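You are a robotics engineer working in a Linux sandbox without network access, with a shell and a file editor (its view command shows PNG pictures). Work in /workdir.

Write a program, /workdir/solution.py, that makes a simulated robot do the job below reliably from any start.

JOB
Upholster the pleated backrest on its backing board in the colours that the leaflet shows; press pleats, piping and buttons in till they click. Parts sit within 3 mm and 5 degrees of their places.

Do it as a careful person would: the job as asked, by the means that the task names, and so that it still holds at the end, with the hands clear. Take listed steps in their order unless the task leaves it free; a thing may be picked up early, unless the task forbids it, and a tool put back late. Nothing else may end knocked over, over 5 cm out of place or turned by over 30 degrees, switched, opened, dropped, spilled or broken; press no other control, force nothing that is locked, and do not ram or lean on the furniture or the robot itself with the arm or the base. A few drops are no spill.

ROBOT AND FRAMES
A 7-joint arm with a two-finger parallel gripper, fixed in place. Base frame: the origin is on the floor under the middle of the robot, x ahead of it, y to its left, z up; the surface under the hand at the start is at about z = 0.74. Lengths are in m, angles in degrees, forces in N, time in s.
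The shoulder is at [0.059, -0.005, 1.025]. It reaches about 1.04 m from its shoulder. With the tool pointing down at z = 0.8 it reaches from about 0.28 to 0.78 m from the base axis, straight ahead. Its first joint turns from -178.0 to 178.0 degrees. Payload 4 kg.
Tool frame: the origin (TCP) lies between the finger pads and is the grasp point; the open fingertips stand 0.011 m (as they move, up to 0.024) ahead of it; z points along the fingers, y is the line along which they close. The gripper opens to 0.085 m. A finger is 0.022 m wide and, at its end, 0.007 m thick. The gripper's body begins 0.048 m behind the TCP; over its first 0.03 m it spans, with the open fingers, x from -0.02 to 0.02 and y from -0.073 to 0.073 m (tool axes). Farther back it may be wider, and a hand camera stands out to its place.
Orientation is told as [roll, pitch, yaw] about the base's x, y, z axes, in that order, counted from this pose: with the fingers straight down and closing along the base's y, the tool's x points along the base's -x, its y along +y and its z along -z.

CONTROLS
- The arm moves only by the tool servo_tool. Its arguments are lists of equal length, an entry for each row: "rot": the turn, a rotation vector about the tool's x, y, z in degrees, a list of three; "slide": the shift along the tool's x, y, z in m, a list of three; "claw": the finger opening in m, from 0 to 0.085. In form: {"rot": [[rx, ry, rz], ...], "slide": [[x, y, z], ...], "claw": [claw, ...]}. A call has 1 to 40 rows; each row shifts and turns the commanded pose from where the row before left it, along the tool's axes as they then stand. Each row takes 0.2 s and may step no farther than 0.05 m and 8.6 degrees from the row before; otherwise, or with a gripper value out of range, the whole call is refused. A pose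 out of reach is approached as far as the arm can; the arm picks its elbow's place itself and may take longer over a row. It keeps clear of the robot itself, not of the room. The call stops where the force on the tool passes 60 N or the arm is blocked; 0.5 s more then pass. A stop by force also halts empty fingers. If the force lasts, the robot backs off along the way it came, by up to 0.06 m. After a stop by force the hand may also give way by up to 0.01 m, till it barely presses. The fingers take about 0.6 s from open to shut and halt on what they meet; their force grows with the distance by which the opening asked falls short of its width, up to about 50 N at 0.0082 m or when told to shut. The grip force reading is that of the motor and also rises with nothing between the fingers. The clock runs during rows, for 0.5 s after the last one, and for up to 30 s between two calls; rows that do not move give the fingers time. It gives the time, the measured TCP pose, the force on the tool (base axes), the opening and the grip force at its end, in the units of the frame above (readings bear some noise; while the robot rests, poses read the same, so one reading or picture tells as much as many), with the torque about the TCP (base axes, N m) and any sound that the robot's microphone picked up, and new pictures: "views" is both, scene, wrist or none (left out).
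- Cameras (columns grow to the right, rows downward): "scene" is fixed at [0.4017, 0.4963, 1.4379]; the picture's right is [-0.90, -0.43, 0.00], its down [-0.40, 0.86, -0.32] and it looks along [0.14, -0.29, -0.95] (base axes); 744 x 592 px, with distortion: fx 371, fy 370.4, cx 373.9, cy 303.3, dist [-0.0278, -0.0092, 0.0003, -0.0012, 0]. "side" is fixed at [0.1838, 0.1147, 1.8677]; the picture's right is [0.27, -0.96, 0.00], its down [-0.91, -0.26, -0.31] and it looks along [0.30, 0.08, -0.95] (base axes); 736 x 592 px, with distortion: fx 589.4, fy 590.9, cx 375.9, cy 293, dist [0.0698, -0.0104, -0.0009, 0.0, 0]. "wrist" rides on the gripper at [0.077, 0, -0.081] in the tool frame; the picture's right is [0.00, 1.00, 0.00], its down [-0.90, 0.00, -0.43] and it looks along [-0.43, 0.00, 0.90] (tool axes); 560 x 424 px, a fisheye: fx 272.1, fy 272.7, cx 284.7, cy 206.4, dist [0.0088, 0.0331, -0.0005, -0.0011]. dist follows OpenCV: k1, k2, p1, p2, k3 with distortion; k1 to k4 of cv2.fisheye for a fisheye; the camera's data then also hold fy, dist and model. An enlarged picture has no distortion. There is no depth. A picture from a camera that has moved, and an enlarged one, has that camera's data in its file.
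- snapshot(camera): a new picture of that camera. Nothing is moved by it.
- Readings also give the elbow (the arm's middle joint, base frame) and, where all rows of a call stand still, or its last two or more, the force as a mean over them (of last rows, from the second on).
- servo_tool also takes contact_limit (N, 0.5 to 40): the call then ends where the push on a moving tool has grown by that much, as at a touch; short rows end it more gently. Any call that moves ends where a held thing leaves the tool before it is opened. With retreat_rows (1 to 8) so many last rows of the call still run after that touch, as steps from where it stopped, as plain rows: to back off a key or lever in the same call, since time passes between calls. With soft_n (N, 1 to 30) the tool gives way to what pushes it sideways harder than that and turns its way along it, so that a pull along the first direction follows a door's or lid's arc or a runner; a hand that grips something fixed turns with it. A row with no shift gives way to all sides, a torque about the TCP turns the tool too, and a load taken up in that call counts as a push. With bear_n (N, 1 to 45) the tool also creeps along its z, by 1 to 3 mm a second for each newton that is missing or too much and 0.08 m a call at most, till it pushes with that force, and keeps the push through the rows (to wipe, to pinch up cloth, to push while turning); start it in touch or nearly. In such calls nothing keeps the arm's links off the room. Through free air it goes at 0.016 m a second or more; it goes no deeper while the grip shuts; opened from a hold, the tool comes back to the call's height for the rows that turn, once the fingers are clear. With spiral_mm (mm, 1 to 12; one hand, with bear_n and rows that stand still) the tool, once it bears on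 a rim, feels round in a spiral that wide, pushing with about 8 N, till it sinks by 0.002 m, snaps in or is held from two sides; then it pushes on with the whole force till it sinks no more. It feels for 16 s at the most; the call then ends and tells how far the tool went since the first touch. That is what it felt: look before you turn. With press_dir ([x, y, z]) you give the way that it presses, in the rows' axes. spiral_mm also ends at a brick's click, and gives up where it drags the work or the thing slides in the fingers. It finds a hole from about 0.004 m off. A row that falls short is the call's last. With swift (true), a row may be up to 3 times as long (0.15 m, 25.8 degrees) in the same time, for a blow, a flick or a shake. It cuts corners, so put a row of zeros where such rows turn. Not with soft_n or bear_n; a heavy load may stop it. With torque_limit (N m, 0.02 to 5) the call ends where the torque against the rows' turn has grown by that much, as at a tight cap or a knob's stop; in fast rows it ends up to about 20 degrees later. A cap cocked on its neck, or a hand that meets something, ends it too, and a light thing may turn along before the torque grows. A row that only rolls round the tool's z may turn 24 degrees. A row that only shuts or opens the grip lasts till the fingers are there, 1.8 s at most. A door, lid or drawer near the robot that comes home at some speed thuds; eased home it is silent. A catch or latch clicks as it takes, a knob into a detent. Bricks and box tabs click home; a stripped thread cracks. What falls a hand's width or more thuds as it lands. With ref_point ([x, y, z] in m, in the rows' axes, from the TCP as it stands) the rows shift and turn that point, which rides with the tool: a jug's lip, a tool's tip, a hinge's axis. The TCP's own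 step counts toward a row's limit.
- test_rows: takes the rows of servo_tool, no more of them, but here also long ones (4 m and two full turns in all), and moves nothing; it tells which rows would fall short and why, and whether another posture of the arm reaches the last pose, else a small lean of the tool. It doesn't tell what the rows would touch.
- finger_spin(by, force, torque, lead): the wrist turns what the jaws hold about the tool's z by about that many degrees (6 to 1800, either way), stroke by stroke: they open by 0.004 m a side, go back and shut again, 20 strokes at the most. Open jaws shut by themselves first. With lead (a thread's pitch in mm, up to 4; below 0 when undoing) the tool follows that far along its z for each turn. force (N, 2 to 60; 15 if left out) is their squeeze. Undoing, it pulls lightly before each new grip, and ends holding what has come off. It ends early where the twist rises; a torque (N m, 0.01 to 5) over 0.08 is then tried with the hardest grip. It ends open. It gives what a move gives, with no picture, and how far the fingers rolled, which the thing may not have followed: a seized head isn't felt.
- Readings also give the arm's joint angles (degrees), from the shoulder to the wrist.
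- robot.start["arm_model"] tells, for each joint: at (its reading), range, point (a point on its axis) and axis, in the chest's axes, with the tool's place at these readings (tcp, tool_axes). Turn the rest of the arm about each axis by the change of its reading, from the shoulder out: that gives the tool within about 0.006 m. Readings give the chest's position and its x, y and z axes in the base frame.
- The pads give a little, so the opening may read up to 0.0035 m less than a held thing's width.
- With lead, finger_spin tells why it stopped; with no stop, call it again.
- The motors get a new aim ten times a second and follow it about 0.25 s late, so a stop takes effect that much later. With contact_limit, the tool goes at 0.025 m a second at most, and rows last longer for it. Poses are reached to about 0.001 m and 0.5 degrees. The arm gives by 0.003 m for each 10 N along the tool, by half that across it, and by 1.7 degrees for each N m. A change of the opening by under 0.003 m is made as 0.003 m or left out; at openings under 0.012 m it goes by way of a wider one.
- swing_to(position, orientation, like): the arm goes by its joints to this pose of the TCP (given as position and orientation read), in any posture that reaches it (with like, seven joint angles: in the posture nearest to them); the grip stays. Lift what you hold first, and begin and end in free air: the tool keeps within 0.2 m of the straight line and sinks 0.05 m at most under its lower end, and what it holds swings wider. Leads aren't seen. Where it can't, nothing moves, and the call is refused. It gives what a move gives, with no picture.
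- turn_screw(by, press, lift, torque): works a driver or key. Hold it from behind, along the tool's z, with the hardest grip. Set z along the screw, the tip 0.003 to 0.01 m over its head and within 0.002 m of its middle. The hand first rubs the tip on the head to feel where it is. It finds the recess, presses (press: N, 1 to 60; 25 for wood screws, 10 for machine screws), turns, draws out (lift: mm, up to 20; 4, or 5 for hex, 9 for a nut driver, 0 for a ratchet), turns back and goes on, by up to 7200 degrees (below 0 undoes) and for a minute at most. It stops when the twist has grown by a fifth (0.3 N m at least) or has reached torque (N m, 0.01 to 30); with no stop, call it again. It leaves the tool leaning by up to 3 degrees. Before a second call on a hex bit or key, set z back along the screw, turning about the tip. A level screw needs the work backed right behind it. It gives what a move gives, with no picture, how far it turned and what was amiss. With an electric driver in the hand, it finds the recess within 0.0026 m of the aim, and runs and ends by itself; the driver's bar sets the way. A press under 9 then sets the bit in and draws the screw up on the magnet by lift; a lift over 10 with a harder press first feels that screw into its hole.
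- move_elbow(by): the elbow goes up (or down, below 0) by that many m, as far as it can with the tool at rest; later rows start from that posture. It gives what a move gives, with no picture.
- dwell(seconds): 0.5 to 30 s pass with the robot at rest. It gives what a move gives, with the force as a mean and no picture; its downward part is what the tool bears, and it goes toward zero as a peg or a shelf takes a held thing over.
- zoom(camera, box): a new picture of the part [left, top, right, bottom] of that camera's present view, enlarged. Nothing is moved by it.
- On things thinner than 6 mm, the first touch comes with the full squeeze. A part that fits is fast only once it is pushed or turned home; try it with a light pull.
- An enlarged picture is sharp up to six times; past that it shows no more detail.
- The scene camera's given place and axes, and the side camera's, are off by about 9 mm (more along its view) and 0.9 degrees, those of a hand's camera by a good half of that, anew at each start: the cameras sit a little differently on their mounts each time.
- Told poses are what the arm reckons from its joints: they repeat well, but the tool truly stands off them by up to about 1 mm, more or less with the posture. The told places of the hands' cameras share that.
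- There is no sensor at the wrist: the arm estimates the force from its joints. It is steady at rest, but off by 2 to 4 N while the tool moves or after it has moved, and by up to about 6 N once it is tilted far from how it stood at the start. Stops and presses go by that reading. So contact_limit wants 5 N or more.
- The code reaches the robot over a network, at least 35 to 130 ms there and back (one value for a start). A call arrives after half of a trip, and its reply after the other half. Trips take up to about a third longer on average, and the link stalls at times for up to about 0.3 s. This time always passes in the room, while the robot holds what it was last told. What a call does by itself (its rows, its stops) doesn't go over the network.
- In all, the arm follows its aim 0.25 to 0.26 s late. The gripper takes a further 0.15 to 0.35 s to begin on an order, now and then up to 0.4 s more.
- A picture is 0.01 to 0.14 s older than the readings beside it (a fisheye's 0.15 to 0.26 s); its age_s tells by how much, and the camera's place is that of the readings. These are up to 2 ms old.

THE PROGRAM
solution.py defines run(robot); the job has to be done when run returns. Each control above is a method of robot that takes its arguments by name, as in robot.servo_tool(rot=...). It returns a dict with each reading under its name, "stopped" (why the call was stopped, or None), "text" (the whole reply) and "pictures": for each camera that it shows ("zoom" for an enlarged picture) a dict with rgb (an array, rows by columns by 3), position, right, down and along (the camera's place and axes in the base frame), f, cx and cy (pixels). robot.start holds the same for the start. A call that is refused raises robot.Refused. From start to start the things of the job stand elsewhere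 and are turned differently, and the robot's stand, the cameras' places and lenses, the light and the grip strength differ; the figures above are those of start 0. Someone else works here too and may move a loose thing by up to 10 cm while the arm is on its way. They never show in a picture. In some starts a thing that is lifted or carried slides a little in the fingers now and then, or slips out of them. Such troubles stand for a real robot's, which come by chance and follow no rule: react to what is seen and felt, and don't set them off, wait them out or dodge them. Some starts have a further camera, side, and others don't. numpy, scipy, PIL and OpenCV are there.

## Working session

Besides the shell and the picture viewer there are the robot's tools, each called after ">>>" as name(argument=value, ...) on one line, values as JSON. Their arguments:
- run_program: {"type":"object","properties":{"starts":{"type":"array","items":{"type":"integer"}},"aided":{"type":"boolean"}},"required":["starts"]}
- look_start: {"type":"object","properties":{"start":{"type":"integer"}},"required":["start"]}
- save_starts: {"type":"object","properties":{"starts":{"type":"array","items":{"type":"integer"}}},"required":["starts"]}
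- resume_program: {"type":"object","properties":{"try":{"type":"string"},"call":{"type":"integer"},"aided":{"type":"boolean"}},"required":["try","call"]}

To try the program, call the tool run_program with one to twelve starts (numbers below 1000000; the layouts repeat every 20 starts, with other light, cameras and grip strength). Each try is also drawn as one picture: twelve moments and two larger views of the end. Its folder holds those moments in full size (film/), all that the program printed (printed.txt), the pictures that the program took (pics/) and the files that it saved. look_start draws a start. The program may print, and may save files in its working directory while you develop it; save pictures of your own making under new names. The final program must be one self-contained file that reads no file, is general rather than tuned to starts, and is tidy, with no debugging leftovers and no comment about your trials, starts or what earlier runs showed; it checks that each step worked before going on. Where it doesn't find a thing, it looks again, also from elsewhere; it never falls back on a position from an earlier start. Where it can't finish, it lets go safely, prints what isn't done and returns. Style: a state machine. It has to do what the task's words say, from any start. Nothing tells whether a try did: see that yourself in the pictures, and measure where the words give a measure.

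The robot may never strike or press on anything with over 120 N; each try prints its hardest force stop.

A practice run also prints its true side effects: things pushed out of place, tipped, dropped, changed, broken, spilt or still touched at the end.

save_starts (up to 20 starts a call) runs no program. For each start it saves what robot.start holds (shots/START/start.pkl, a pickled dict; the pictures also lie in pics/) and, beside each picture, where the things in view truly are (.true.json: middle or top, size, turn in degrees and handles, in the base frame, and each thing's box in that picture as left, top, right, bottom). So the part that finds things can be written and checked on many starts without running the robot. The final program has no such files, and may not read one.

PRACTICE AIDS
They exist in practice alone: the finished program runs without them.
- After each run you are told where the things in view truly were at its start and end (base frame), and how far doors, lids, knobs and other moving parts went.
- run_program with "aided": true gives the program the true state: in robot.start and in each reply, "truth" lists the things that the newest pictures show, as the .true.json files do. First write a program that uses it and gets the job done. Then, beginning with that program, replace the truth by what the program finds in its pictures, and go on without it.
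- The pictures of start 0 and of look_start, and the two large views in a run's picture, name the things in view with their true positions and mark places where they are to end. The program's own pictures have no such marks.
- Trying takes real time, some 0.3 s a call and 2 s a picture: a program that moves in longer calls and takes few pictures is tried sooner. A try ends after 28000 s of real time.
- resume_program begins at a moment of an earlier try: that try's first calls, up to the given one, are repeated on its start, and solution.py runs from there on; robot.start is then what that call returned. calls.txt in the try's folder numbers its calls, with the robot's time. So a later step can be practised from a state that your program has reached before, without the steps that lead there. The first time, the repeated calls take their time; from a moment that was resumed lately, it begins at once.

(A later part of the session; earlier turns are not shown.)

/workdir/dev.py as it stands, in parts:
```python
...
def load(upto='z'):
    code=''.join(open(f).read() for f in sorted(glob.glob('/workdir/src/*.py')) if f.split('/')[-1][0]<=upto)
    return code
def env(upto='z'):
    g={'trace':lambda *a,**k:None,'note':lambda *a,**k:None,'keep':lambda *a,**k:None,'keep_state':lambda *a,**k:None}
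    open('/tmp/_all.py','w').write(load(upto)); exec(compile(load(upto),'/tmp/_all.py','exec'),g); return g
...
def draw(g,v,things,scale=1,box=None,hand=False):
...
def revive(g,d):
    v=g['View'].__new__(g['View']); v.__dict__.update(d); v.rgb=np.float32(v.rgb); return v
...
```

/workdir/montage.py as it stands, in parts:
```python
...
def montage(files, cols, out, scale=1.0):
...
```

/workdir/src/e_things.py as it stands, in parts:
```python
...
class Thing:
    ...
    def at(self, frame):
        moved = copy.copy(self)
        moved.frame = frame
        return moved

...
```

>>> run_program(starts=[7])

```text
start 7: the program ran to its end; ended at 903 s after 587 calls; force stops 0; side effects: none; picture: runs/019_start7/film.png
truly, at the start (base frame, m): vinyl bolster middle [0.468, -0.253, 0.76], turned -88.0 degrees; vinyl bolster middle [0.492, -0.348, 0.76], turned -91.0 degrees; vinyl pleat middle [0.322, 0.083, 0.758], turned -15.0 degrees; vinyl pleat middle [0.587, 0.287, 0.758], turned -85.0 degrees; vinyl pleat middle [0.362, 0.394, 0.758], turned -95.0 degrees; vinyl pleat middle [0.57, 0.216, 0.758], turned -90.0 degrees; vinyl pleat middle [0.403, 0.319, 0.758], turned -88.0 degrees; tufting button middle [0.294, 0.31, 0.747], turned 164.0 degrees; tufting button middle [0.666, 0.424, 0.748], turned -33.0 degrees; tufting button middle [0.528, 0.151, 0.754], turned 61.0 degrees; tufting button middle [0.519, 0.451, 0.747], turned 178.0 degrees; tufting button middle [0.362, 0.219, 0.747], turned 146.0 degrees; tufting button middle [0.543, 0.334, 0.748], turned -15.0 degrees; piping strip middle [0.346, -0.535, 0.746], turned -116.0 degrees; piping strip middle [0.566, -0.406, 0.762], turned -90.0 degrees; piping strip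 middle [0.394, -0.45, 0.762], turned -90.0 degrees
truly, at the end (base frame, m): vinyl bolster middle [0.468, -0.253, 0.76], turned -88.0 degrees; vinyl bolster middle [0.492, -0.348, 0.76], turned -91.0 degrees; vinyl pleat middle [0.495, -0.144, 0.77], turned 90.0 degrees; vinyl pleat middle [0.495, -0.082, 0.77], turned -90.0 degrees; vinyl pleat middle [0.495, -0.02, 0.77], turned -90.0 degrees; vinyl pleat middle [0.495, 0.042, 0.77], turned -90.0 degrees; vinyl pleat middle [0.495, 0.104, 0.77], turned -90.0 degrees; tufting button middle [0.294, 0.31, 0.747], turned 164.0 degrees; tufting button middle [0.666, 0.424, 0.748], turned -33.0 degrees; tufting button middle [0.513, 0.193, 0.748], turned -58.0 degrees; tufting button middle [0.519, 0.451, 0.747], turned 178.0 degrees; tufting button middle [0.362, 0.219, 0.748], turned 147.0 degrees; tufting button middle [0.544, 0.338, 0.748], turned 56.0 degrees; piping strip middle [0.496, -0.051, 0.773], turned -90.0 degrees; piping strip middle [0.495, 0.073, 0.769], turned -90.0 degrees; piping strip middle [0.495, 0.011, 0.769], turned -90.0 degrees
The leaflet shows: white, teal, blue, teal, white
Setback: the pleat slipped out of the fingers
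Setback: the strip did not go home
Setback: the strip did not go home
Setback: the strip did not go home
Setback: the strip did not go home
Setback: the strip did not go home
Setback: the strip did not go home
Setback: the strip did not go home
Setback: the strip did not go home
Not done: red strip, red strip, white bolster, white bolster, blue button, blue button, blue button, blue button, blue button, blue button
```

```bash
cd /workdir/runs/019_start7 && ls | head -5; grep -v '^   >' log.txt | grep -v '^keep' | cut -c1-260 | head -150
```

```text
calls.txt
film
film.png
k001_survey.pkl
k002_stock.pkl
== locate
== calibrate
calibration [ 0.0015 -0.0075 -0.0007 -0.0069 -0.0017 -0.0048] views [0.0004 0.0001 0.0004 0.0002 0.     0.0001 0.0003 0.0001 0.0001 0.     0.     0.0001] [6, 6, 6, 4, 0, 3, 6, 6, 6, 0, 0, 4]
stock [('hw', [76, 412, 13], 1.0), ('rw', [-14, -408, -9], 0.66), ('bw', [-26, -232, 8], 1.0), ('bw', [-3, -327, 8], 1.0), ('pw', [-92, 340, 9], 0.99), ('pw', [-174, 104, 6], 0.97), ('pt', [75, 236, 6], 1.0), ('pt', [92, 307, 6], 1.0), ('pb', [-133, 414, 6], 1
== read
leaflet (np.float32(1.0), (np.int64(97), np.int64(275)), 33) ('white', 'teal', 'blue', 'teal', 'white') 0.9927501
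== choose
options [(0.2, 'place', 'pleat', [0.362, 0.394])]
STEP 17 place pleat [0.3623 0.3937 0.758 ] {'width': np.float64(0.04599999994989047), 'give': 0.009, 'final': True, 'skew': 0, 'cost': np.float64(2.7249329448095947e-08), 'opening': np.float64(0.05999999994989047)} [ 0.  0. -1.]
== look
refit pleat [-0.7782 -0.1702  0.0147] up [-0.0004 -0.0001  1.    ] z 0.7579724370550189 [(np.float64(31.2), np.float64(1.0)), (np.float64(31.2), np.float64(1.0))]
== choose
options [(-1.3, 'place', 'pleat', [0.362, 0.394])]
STEP 17 place pleat [0.3615 0.3936 0.758 ] {'width': np.float64(0.045999999763788796), 'give': 0.009, 'final': True, 'skew': 0, 'cost': np.float64(1.3090622539251876e-07), 'opening': np.float64(0.059999999763788794)} [ 0.  0. -1.]
== grip
in hand pleat [(array([-0.0513,  0.286 ,  0.0428]), array([ 0.7, -0.4,  0.5]), array([18.85,  0.97])), (array([-0.0555,  0.3088,  0.1278]), array([ 0.9, -0.6,  0.5]), array([18.85,  0.97]))]
== carry
in hand pleat [(array([-0.0038,  0.0684,  0.2315]), array([ 0.1,  0.1, -0. ]), array([18.85,  0.97])), (array([-0.0113,  0.0887,  0.4378]), array([-0. ,  0.1, -0. ]), array([18.85,  0.97]))]
== insert
== record
== choose
options [(0.1, 'place', 'pleat', [0.57, 0.216]), (0.4, 'place', 'pleat', [0.587, 0.288])]
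STEP 16 place pleat [0.5702 0.2165 0.758 ] {'width': np.float64(0.045999999997855666), 'give': 0.009, 'final': True, 'skew': 0, 'cost': np.float64(5.066926885794002e-10), 'opening': np.float64(0.059999999997855664)} [ 0.  0. -1.]
== look
refit pleat [-0.9806 -0.7506 -0.0295] up [ 0.0007 -0.0005  1.    ] z 0.7579494383476436 [(np.float64(31.2), np.float64(1.0)), (np.float64(31.2), np.float64(1.0))]
== choose
options [(0.4, 'place', 'pleat', [0.587, 0.288]), (-1.4, 'place', 'pleat', [0.569, 0.216])]
STEP 16 place pleat [0.5693 0.2157 0.7579] {'width': np.float64(0.0459999952569212), 'give': 0.009, 'final': True, 'skew': 0, 'cost': np.float64(2.6436734756760913e-06), 'opening': np.float64(0.0599999952569212)} [ 0.  0. -1.]
== grip
in hand pleat [(array([-0.0527,  0.13  ,  0.1847]), array([ 0.5, -0.1, -0. ]), array([18.85,  0.97])), (array([-0.0808,  0.1246,  0.2913]), array([ 0.9,  0. , -0.1]), array([18.85,  0.97]))]
== carry
in hand pleat [(array([-0.3546,  0.143 ,  0.3308]), array([0.3, 0.1, 0.3]), array([18.85,  0.97])), (array([-0.4455,  0.1537,  0.7225]), array([ 0.4, -0.1,  0.3]), array([18.85,  0.97]))]
== insert
== record
== choose
options [(0.7, 'place', 'pleat', [0.587, 0.288])]
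STEP 15 place pleat [0.5865 0.2877 0.758 ] {'width': np.float64(0.045999999908062736), 'give': 0.009, 'final': True, 'skew': 0, 'cost': np.float64(5.0570071676848485e-08), 'opening': np.float64(0.059999999908062734)} [ 0.  0. -1.]
== look
refit pleat [0.0801 0.024  0.0035] up [-0.0015  0.0001  1.    ] z 0.7580202369764051 [(np.float64(29.948957344463892), np.float64(0.9739366113429978)), (np.float64(31.2), np.float64(1.0))]
== choose
options [(-0.8, 'place', 'pleat', [0.587, 0.288])]
STEP 15 place pleat [0.5866 0.2877 0.758 ] {'width': np.float64(0.045999999681633104), 'give': 0.009, 'final': True, 'skew': 0, 'cost': np.float64(1.767627328591078e-07), 'opening': np.float64(0.0599999996816331)} [ 0.  0. -1.]
== grip
in hand pleat [(array([-0.2255,  0.1001,  0.1569]), array([0.4, 0.2, 0.6]), array([18.32,  0.96])), (array([-0.3145,  0.1659,  0.6592]), array([0.7, 0.1, 0.5]), array([19.67,  0.98]))]
== carry
in hand pleat [(array([-0.6154,  0.0885, -0.0589]), array([0.3, 0.2, 0.1]), array([18.7 ,  0.97])), (array([-0.6573,  0.158 , -0.1038]), array([ 0.7,  0.2, -0.1]), array([19.  ,  0.98]))]
== insert
== record
== choose
options [(4.3, 'park', 'button', [0.539, 0.172])]
STEP 14 park button [0.5388 0.1718 0.7538] {'width': 0.022, 'give': 0.007, 'final': False, 'skew': 0, 'cost': 0.3, 'opening': 0.03} [ 0.  0. -1.]
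== look
refit button [-2.0106 -1.3269 -0.1704] up [ 0.9991 -0.0105 -0.0415] z 0.7536447155701096 [(np.float64(53.56741405525369), np.float64(0.9587206142642465)), (np.float64(45.26495874131631), np.float64(0.895360948690558))]
== choose
options [(2.5, 'park', 'button', [0.537, 0.17])]
STEP 14 park button [0.5368 0.1704 0.7536] {'width': 0.022, 'give': 0.007, 'final': False, 'skew': 0, 'cost': 0.0, 'opening': 0.036} [ 0.  0. -1.]
== grip
in hand button [(array([0.2228, 0.143 , 0.4861]), array([-0. , -0.1,  0. ]), array([27.28,  0.82])), (array([-2.4708,  0.2385,  3.5561]), array([-0. ,  0.8, -0.1]), array([33.5,  0.9]))]
== park
== choose
options [(0.5, 'place', 'pleat', [0.403, 0.32]), (1.5, 'place', 'pleat', [0.321, 0.084])]
STEP 14 place pleat [0.4032 0.3199 0.7614] {'width': np.float64(0.04599999742903773), 'give': 0.009, 'final': True, 'skew': 0, 'cost': np.float64(1.4326276273469822e-06), 'opening': np.float64(0.05999999742903773)} [ 0.  0. -1.]
== look
refit pleat [ 0.1511  0.1559 -3.2398] up [0.0017 0.0003 1.    ] z 0.7581618957626488 [(np.float64(29.03797266559925), np.float64(0.9549577638666511)), (np.float64(31.197944576399664), np.float64(0.9999571786749931))]
== choose
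options [(1.5, 'place', 'pleat', [0.321, 0.084]), (-1.0, 'place', 'pleat', [0.403, 0.32])]
STEP 14 place pleat [0.4033 0.32   0.7582] {'width': np.float64(0.04599999839844234), 'give': 0.009, 'final': True, 'skew': 0, 'cost': np.float64(8.921952683534244e-07), 'opening': np.float64(0.05999999839844234)} [ 0.  0. -1.]
== grip
TROUBLE the pleat slipped out of the fingers
== recover
== survey
stock [('hw', [76, 412, 13], 1.0), ('rw', [-14, -408, -9], 0.71), ('bw', [-27, -232, 8], 1.0), ('bw', [-3, -326, 8], 0.98), ('pw', [-80, 340, 10], 1.0), ('pw', [-175, 102, 6], 0.93), ('sr', [111, -502, -6], 0.97), ('sr', [-149, -514, -6], 0.95), ('sr', [-99, -
== choose
options [(0.2, 'place', 'pleat', [0.415, 0.321]), (1.5, 'place', 'pleat', [0.32, 0.082])]
STEP 14 place pleat [0.4147 0.3207 0.7618] {'width': np.float64(0.04599633086835927), 'give': 0.009, 'final': True, 'skew': 0, 'cost': np.float64(0.002045720808286631), 'opening': np.float64(0.05999633086835927)} [ 0.  0. -1.]
== look
refit pleat [-0.6085 -0.5469 -3.6552] up [-0.0013 -0.0001  1.    ] z 0.7581356020555952 [(np.float64(30.496911358833316), np.float64(0.9853523199756941)), (np.float64(24.258747999759414), np.float64(0.8553905833283212))]
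== choose
options [(1.5, 'place', 'pleat', [0.32, 0.082]), (-1.3, 'place', 'pleat', [0.414, 0.32])]
STEP 14 place pleat [0.4141 0.3202 0.7581] {'width': np.float64(0.04599999970721105), 'give': 0.009, 'final': True, 'skew': 0, 'cost': np.float64(1.625019641046112e-07), 'opening': np.float64(0.05999999970721105)} [ 0.  0. -1.]
== grip
in hand pleat [(array([-0.071 ,  0.2168, -0.1842]), array([ 0.6, -0.3,  0.4]), array([17.05,  0.91])), (array([-0.1205,  0.2   ,  0.0844]), array([ 1. , -0.5,  0.4]), array([16.95,  0.9 ]))]
== carry
in hand pleat [(array([-0.0386,  0.0387, -0.0451]), array([0.1, 0.1, 0.1]), array([11.12,  0.71])), (array([-0.0623,  0.1451, -1.0052]), array([ 0.5, -1.2, -0.1]), array([12.62,  0.75]))]
== insert
== record
== choose
options [(1.5, 'place', 'pleat', [0.32, 0.082])]
STEP 13 place pleat [0.3204 0.0823 0.758 ] {'width': np.float64(0.04599999968739978), 'give': 0.009, 'final': True, 'skew': 0, 'cost': np.float64(0.2500001619699157), 'opening': np.float64(0.05999999968739978)} [-0.0629 -0.2511 -0.9659]
== look
refit pleat [1.2855 0.5286 0.2335] up [-0.0045 -0.0003  1.    ] z 0.7582554436983048 [(np.float64(30.374930776318728), np.float64(0.9828110578399735)), (np.float64(28.307094507232314), np.float64(0.9397311355673398))]
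== choose
options [(-0.0, 'place', 'pleat', [0.322, 0.083])]
STEP 13 place pleat [0.3217 0.0828 0.7583] {'width': np.float64(0.04599999782139842), 'give': 0.009, 'final': True, 'skew': 0, 'cost': np.float64(0.25000113255621736), 'opening': np.float64(0.05999999782139842)} [-0.0653 -0.2504 -0.9659]
== grip
in hand pleat [(array([ 0.3269,  0.2599, -0.1337]), array([-0.4,  0.3, -0. ]), array([19.55,  0.85])), (array([0.3606, 0.3827, 0.0292]), array([-0.8,  0.4, -0. ]), array([19.75,  0.86]))]
== carry
in hand pleat [(array([ 0.1369,  0.0195, -0.123 ]), array([-0.3,  0.2,  0. ]), array([14.7 ,  0.74])), (array([ 0.1743,  0.0483, -0.2556]), array([-0.5,  0.3,  0.1]), array([14.05,  0.73]))]
== insert
== record
== choose
options [(1.8, 'place', 'strip', [0.606, -0.521]), (1.5, 'place', 'strip', [0.346, -0.534]), (0.7, 'place', 'strip', [0.397, -0.449]), (0.6, 'place', 'strip', [0.567, -0.405])]
STEP 12 place strip [ 0.5669 -0.4053  0.7625] {'width': np.float64(0.012999999973524485), 'give': 0.002, 'final': True, 'skew': 0, 'cost': np.float64(5.012693173397583e-08), 'opening': np.float64(0.026999999973524487)} [ 0.  0. -1.]
== look
refit strip [-1.1396  0.5698 -1.1453] up [0.0095 0.1246 0.9922] z 0.7613741480155026 [(np.float64(44.91856077395444), np.float64(0.9738688996382562)), (np.float64(31.149045149058058), np.float64(0.9377178330010955))]
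== choose
options [(1.8, 'place', 'strip', [0.606, -0.521]), (1.5, 'place', 'strip', [0.346, -0.534]), (0.7, 'place', 'strip', [0.393, -0.449]), (-0.6, 'place', 'strip', [0.566, -0.405])]
STEP 12 place strip [ 0.5657 -0.4048  0.7614] {'width': np.float64(0.012998598151128056), 'give': 0.002, 'final': True, 'skew': 0, 'cost': np.float64(0.0027656714880475676), 'opening': np.float64(0.026998598151128057)} [-0.0002  0.1392 -0.9903]
== grip
in hand strip [(array([-0.5041,  0.2782, -0.0625]), array([ 0.5, -0.2,  0.2]), array([17.59,  0.81])), (array([-1.3797,  0.6832,  1.9511]), array([-1.7, -2. ,  0.2]), array([22.85,  0.94]))]
== carry
in hand strip [(array([ 0.1674, -0.0515,  0.0116]), array([ 1.7, -0.2, -0.2]), array([18.58,  0.83])), (array([-0.1565, -0.1324,  0.5372]), array([ 2.2, -0.8, -0.3]), array([19.9 ,  0.86]))]
== insert
== seat
== press
pressed 1.3 0.1 1
== record
== choose
options [(1.8, 'place', 'strip', [0.606, -0.521]), (1.5, 'place', 'strip', [0.346, -0.534]), (0.7, 'place', 'strip', [0.393, -0.449])]
STEP 11 place strip [ 0.3935 -0.4487  0.7625] {'width': np.float64(0.01299996535294748), 'give': 0.002, 'final': True, 'skew': 0, 'cost': np.float64(6.835092609671412e-05), 'opening': np.float64(0.02699996535294748)} [ 0.  0. -1.]
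== look
refit strip [ 0.4032 -0.2168 -0.2505] up [0.0259 0.0822 0.9963] z 0.7622076386444825 [(np.float64(45.35358041573121), np.float64(0.9887828227567776)), (np.float64(30.681014252328307), np.float64(0.9181669305986725))]
== choose
options [(1.8, 'place', 'strip', [0.606, -0.521]), (1.5, 'place', 'strip', [0.346, -0.535]), (-0.5, 'place', 'strip', [0.394, -0.449])]
STEP 11 place strip [ 0.3939 -0.4489  0.7622] {'width': np.float64(0.012978603040008127), 'give': 0.002, 'final': True, 'skew': 0, 'cost': np.float64(0.042224368617654204), 'opening': np.float64(0.026978603040008126)} [-0.0003  0.1392 -0.9903]
== grip
in hand strip [(array([-0.3311,  0.1921, -0.0738]), array([ 0.6, -0.7,  0.4]), array([16.01,  0.78])), (array([-1.8178,  0.7778,  3.5879]), array([-2.3, -3.9,  0.4]), array([21.16,  0.95]))]
== carry
in hand strip [(array([ 0.1498,  0.0438, -0.0533]), array([ 1.3, -0.2, -0.4]), array([19.82,  0.86])), (array([-1.0813, -0.1265,  3.3487]), array([ 1.8, -2.6, -0.4]), array([20.66,  0.87]))]
== insert
== seat
== press
pressed 1.3 0.2 1
== record
== choose
options [(1.8, 'place', 'strip', [0.606, -0.521]), (1.5, 'place', 'strip', [0.346, -0.535])]
STEP 10 place strip [ 0.3461 -0.5351  0.7456] {'width': np.float64(0.03281504261349333), 'give': 0.0035, 'final': True, 'skew': 0, 'cost': np.float64(0.3063061038148844), 'opening': np.float64(0.04681504261349333)} [ 0.  0. -1.]
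== look
refit strip [ 0.4067  0.651  -0.0142] up [-0.0008  0.9945  0.1047] z 0.7456070192467361 [(np.float64(40.34114066624657), np.float64(0.8878818755499541)), (np.float64(48.85001881190746), np.float64(0.992763405419835))]
== choose
options [(1.8, 'place', 'strip', [0.606, -0.521]), (0.0, 'place', 'strip', [0.347, -0.534])]
STEP 10 place strip [ 0.3465 -0.5344  0.7456] {'width': np.float64(0.032818484146504755), 'give': 0.0035, 'final': True, 'skew': 0, 'cost': np.float64(0.3214280633862199), 'opening': np.float64(0.04681848414650475)} [ 0.  0. -1.]
== grip
in hand strip [(array([-0.0137, -0.3629,  0.3067]), array([-1.6, -0.1, -0.5]), array([32.91,  0.98])), (array([-2.7493, -0.3762,  2.2003]), array([-4.3,  1. , -0.5]), array([35.42,  0.98]))]
== carry
in hand strip [(array([0.1193, 0.0832, 0.6413]), array([-0.2, -0.2,  0.1]), array([33.8,  1. ])), (array([-2.1592,  0.1344,  1.5728]), array([-0.8,  1.3,  0. ]), array([35.75,  1.  ]))]
== insert
== seat
== press
pressed 5.2 5.2 0
```

View /workdir/runs/019_start7/film.png

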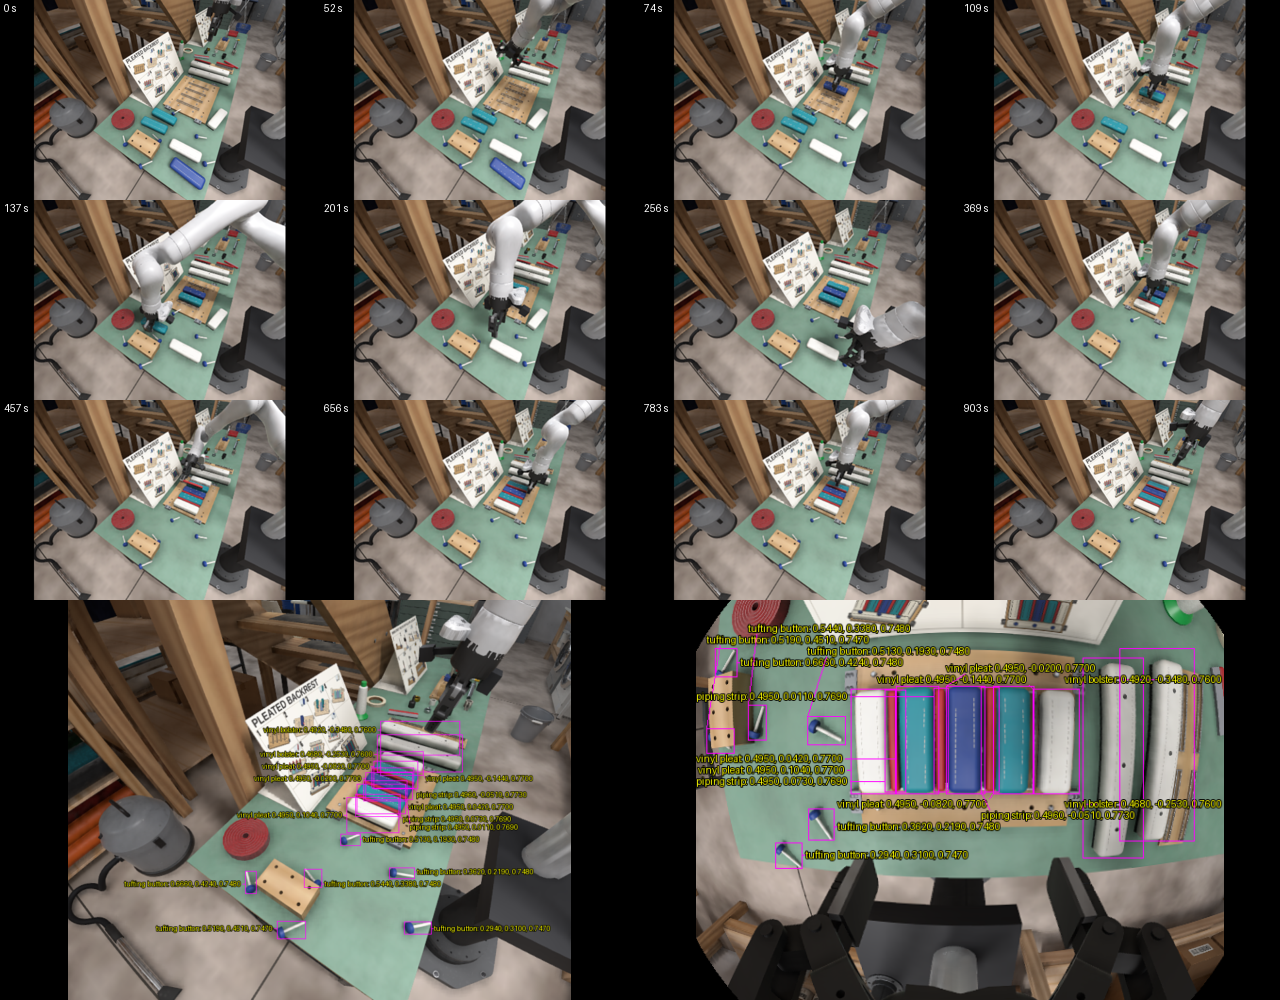

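```bash
cd /workdir/runs/019_start7 && n=$(grep -n 'pressed 5.2' log.txt | head -1 | cut -d: -f1); sed -n "$((n-28)),$((n+1))p" log.txt | cut -c1-200; tail -n +$n log.txt | grep -E '^(refit|pressed|keep.*look)' | cut -c1-150| head -12
cat > /workdir/t22.py <<'E'
# show kept views: run, numbers ; draws part outline
import dev,pickle,sys,glob
globals().update(dev.env('j')); from montage import montage
ims=[]
for k in sys.argv[3:]:
    d=pickle.load(open(glob.glob(f'runs/{sys.argv[1]}/k{int(k):03d}_*.pkl')[0],'rb'))
    for w in d['views'][-int(sys.argv[2]):]:
        v=dev.revive(globals(),w); t=Thing(*d['part'][:3])
        if d['held'] is not None: t=t.at(d['tool']@d['held'])
        im=dev.draw(globals(),v,[t]); cv2.putText(im,k,(5,25),0,.8,(0,0,255),2); ims.append(im)
montage(ims,min(4,len(ims)),'v/w.png',.75 if len(ims)<4 else .6)
E
```

```text
   > t451.9 [0.5859, -0.0562, 0.8263] [55.5, 0.3, 0.1] F[-1.6, -1.0, 1.8] gap 0.034 q[-22, 64, 18, 68, -58, 95, -124] mean force: [-1.5, -0.93, 1.79]
   > t452.9 [0.5888, -0.057, 0.825] [55.5, 0.4, 0.0] F[-2.4, -1.4, 1.8] gap 0.034 q[-22, 65, 18, 68, -58, 95, -124] 
   > t453.8 [0.5888, -0.0569, 0.825] [55.2, 0.7, -0.4] F[-2.7, -1.8, 1.5] gap 0.034 q[-22, 65, 18, 68, -58, 94, -125] 
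keep 37 hand
in hand strip [(array([0.1193, 0.0832, 0.6413]), array([-0.2, -0.2,  0.1]), array([33.8,  1. ])), (array([-2.1592,  0.1344,  1.5728]), array([-0.8,  1.3,  0. ]), array([35.75,  1.  ]))]
== insert
   > t455.8 [0.5883, -0.0501, 0.8262] [55.3, 0.7, 0.0] F[-2.6, -3.1, 2.3] gap 0.034 q[-21, 64, 18, 68, -58, 94, -125] mean force: [-2.54, -2.72, 2.05]
   > t456.7 [0.5891, -0.0496, 0.8259] [55.5, 0.3, 0.0] F[-2.5, -2.6, 1.9] gap 0.034 q[-22, 64, 18, 69, -58, 94, -124] 
   > t457.7 [0.5892, -0.0495, 0.827] [55.2, 0.7, 0.0] F[-2.4, -1.8, 2.2] gap 0.034 q[-21, 64, 18, 68, -58, 94, -125] 
   > t458.9 [0.5884, -0.0497, 0.8116] [55.2, 0.6, 0.6] F[-2.1, -1.6, 1.2] gap 0.034 q[-21, 66, 18, 68, -58, 94, -124] 
   > t460.0 [0.5886, -0.0574, 0.8008] [55.2, 0.6, 0.0] F[-1.7, -0.7, 1.9] gap 0.034 q[-22, 67, 18, 67, -58, 93, -123] 
   > t461.4 [0.5885, -0.0549, 0.8037] [55.2, 0.6, 0.0] F[-2.3, -1.2, 1.4] gap 0.0452 q[-22, 67, 18, 68, -58, 93, -123] mean force: [-2.26, -1.18, 1.52]
   > t463.0 [0.6124, -0.0544, 0.8042] [55.2, 0.6, 0.1] F[-3.4, -0.8, 2.0] gap 0.0452 q[-22, 69, 17, 61, -58, 95, -127] 
   > t463.9 [0.6117, -0.054, 0.844] [55.1, 0.5, -0.2] F[-1.1, -1.9, 1.6] gap 0.0452 q[-21, 65, 18, 63, -59, 97, -129] 
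== seat
   > t466.6 [0.6109, -0.0514, 0.8157] [0.2, 0.0, 0.0] F[-0.4, -1.0, 2.8] gap 0.0 q[17, 51, 41, 82, -37, 60, -148] mean force: [-0.5, -0.82, 2.74]
   > t467.6 [0.6116, -0.0509, 0.8158] [-0.2, -0.3, 0.0] F[-0.3, -0.1, 1.9] gap 0.0 q[17, 51, 42, 83, -36, 60, -148] 
   > t468.5 [0.6111, -0.0501, 0.8161] [0.2, 0.0, 0.0] F[-0.6, -0.3, 1.3] gap 0.0 q[17, 51, 41, 82, -37, 60, -148] 
   > t469.7 [0.6108, -0.0509, 0.8042] [-0.1, 0.4, 0.1] F[-1.7, -0.7, 1.2] gap 0.0 q[17, 52, 41, 82, -37, 60, -148] 
   > t471.9 [0.5721, -0.0511, 0.8045] [-0.2, -0.4, 0.0] F[-0.2, 0.0, 1.1] gap 0.0 q[18, 48, 41, 92, -37, 54, -144] 
   > t472.7 [0.5752, -0.051, 0.8041] [-0.2, -0.3, 0.0] F[0.5, 0.0, 0.9] gap 0.0 q[18, 49, 41, 91, -37, 54, -144] 
   > t473.5 [0.5753, -0.051, 0.8297] [-0.2, -0.4, 0.1] F[0.4, -0.2, 0.0] gap 0.0 q[19, 46, 42, 90, -36, 57, -146] 
== press
   > t475.1 [0.495, -0.0505, 0.8231] [0.1, 0.2, 0.1] F[-0.1, -1.5, 1.4] gap 0.0 q[21, 40, 43, 107, -36, 48, -140] mean force: [-0.21, -1.37, 1.3]
   > t476.1 [0.4955, -0.0516, 0.8229] [0.1, 0.2, 0.1] F[-0.6, -1.0, 1.1] gap 0.0 q[21, 40, 43, 107, -36, 48, -140] 
   > t477.1 [0.4946, -0.0499, 0.8232] [0.0, -0.2, 0.0] F[0.0, -0.5, 1.7] gap 0.0 q[22, 39, 43, 107, -36, 47, -140] 
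   > t478.4 [0.4955, -0.0509, 0.814] [0.0, -0.2, 0.0] F[0.6, -1.6, 2.0] gap 0.0 q[21, 40, 42, 108, -37, 46, -139] stopped in row 4: the force on the tool changed by as much as was asked; the commanded
   > t479.6 [0.4956, -0.0507, 0.8139] [0.0, -0.2, 0.0] F[0.5, -1.1, 1.4] gap 0.0 q[21, 40, 42, 108, -37, 46, -139] stopped in row 3: the force on the tool changed by as much as was asked; the commande
pressed 5.2 5.2 0
   > t480.3 [0.4942, -0.0503, 0.8339] [-0.2, 0.2, 0.0] F[0.9, -0.4, 0.8] gap 0.0 q[22, 39, 44, 106, -34, 49, -141] 
pressed 5.2 5.2 0
keep 39 look
refit strip [-0.8005 -0.6891 -5.0106] up [-0.0001 -0.0003  1.    ] z 0.7685549934900718 [(np.float64(29.551818141249292), np.float64(0.965662877942693
pressed 5.5 5.5 0
keep 41 look
refit strip [-0.1583 -0.4772 -0.0853] up [ 0.0051 -0.0013  1.    ] z 0.7734361274991863 [(np.float64(31.2), np.float64(1.0)), (np.float64(32.934060047
pressed 5.3 5.3 0
keep 43 look
refit strip [-1.1004 -1.0593 -0.0584] up [ 0.0063 -0.0014  1.    ] z 0.7735084726322605 [(np.float64(30.5904405389787), np.float64(0.9873008445620562)
pressed 5.5 5.5 0
keep 45 look
refit strip [ 0.4893 -1.2828 -0.0459] up [ 0.0043 -0.0014  1.    ] z 0.7735174435501038 [(np.float64(31.166703434057688), np.float64(0.999306321542868
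```

```bash
cd /workdir/runs/019_start7 && n=$(grep -n '== insert' log.txt | head -1 | cut -d: -f1); sed -n "$((n+1)),$((n+11))p" log.txt | sed 's/q\[[^]]*\]//' | cut -c1-260;  n=$(grep -n 'pressed 1.3' log.txt | head -1 | cut -d: -f1); sed -n "$((n-3)),$((n+1))p" log.txt | sed 's/q\[[^]]*\]//' | cut -c1-260; grep -rho 'the commanded[^|]*' ../0*/printed.txt ../0*/calls.txt | sort | uniq -c | sort -rn | head -5; cd /workdir; OMP_NUM_THREADS=1 python3 t22.py 019_start7 1 36 37 41 30
```

```text
   > t78.5 [0.4958, -0.0187, 0.8287] [0.5, 0.3, -179.7] F[-0.5, -0.4, -0.1] gap 0.0459  mean force: [-0.47, -0.37, -0.02]
   > t79.5 [0.495, -0.0192, 0.8285] [1.2, 0.1, -179.2] F[-0.1, -1.1, -0.1] gap 0.0459  
   > t80.5 [0.4951, -0.0195, 0.8294] [0.5, 0.3, -179.7] F[0.0, -1.4, -0.5] gap 0.0459  
   > t83.0 [0.4952, -0.0192, 0.79] [0.8, 0.1, -179.6] F[-1.3, -1.0, 2.2] gap 0.0459  stopped in row 9: the force on the tool changed by as much as was asked; the commanded pose now lies on the row's line, as far along as the tool got
   > t84.2 [0.4949, -0.0192, 0.79] [0.5, 0.5, -179.6] F[-1.6, -1.1, 1.8] gap 0.0459  stopped in row 2: the force on the tool changed by as much as was asked; the commanded pose now lies on the row's line, as far along as the tool got
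   > t85.8 [0.4948, -0.0197, 0.7883] [0.2, 0.5, -179.8] F[-12.0, -2.1, 39.7] gap 0.0459  mean force: [-9.53, -2.1, 29.34] | heard: snap
   > t87.8 [0.4948, -0.0197, 0.7883] [0.2, 0.5, -179.8] F[-0.4, -0.8, 1.1] gap 0.0528  mean force: [-0.48, -1.02, 1.06]
   > t89.0 [0.4956, -0.019, 0.8003] [0.6, 0.7, -179.3] F[-0.8, -1.0, 0.0] gap 0.0528  
== record
keep 6 done
== choose
   > t372.9 [0.4953, 0.0739, 0.81] [-0.1, -0.1, 179.6] F[-0.7, 0.1, 2.5] gap 0.0  stopped in row 5: the force on the tool changed by as much as was asked; the commanded pose now lies on the row's line, as far along as the tool got
   > t374.0 [0.4955, 0.074, 0.81] [0.4, 0.1, -179.8] F[-0.7, 0.6, 3.3] gap 0.0  stopped in row 2: the force on the tool changed by as much as was asked; the commanded pose now lies on the row's line, as far along as the tool got
   > t375.6 [0.4951, 0.0738, 0.8088] [0.3, 0.2, -179.9] F[-10.1, -2.1, 40.3] gap 0.0  mean force: [-7.81, -0.9, 29.98] | heard: snap
pressed 1.3 0.1 1
   > t376.4 [0.4955, 0.0731, 0.8151] [-0.2, 0.0, -179.9] F[-0.1, -0.9, 0.9] gap 0.0  
     28 the commanded pose now lies on the row's line, as far along as the tool got
      1 the commanded pose now lies on the row's line, as far along as the tool got [0.5, -0.9, 1.8] [-14.2, 33.3, -0.9, 124.8, 1.2, 21.7, 102.6] 64.3
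      1 the commanded pose now lies on the row's line, as far along as the tool got [0.1, -0.7, -0.2] [22.5, 47.7, -0.4, 81.6, 0.3, 50.9, 67.0] 73.7
      1 the commanded pose now lies on the row's line, as far along as the tool got [-1.1, -0.2, 1.4] [-28.3, 31.5, -1.8, 139.4, 4.6, 9.2, 112.0] 55.3
      1 the commanded pose now lies on the row's line, as far along as the tool got [-0.3, -0.2, 0.6] [-33.7, 41.0, -0.3, 95.9, 0.6, 43.6, 123.0] 83.7
```

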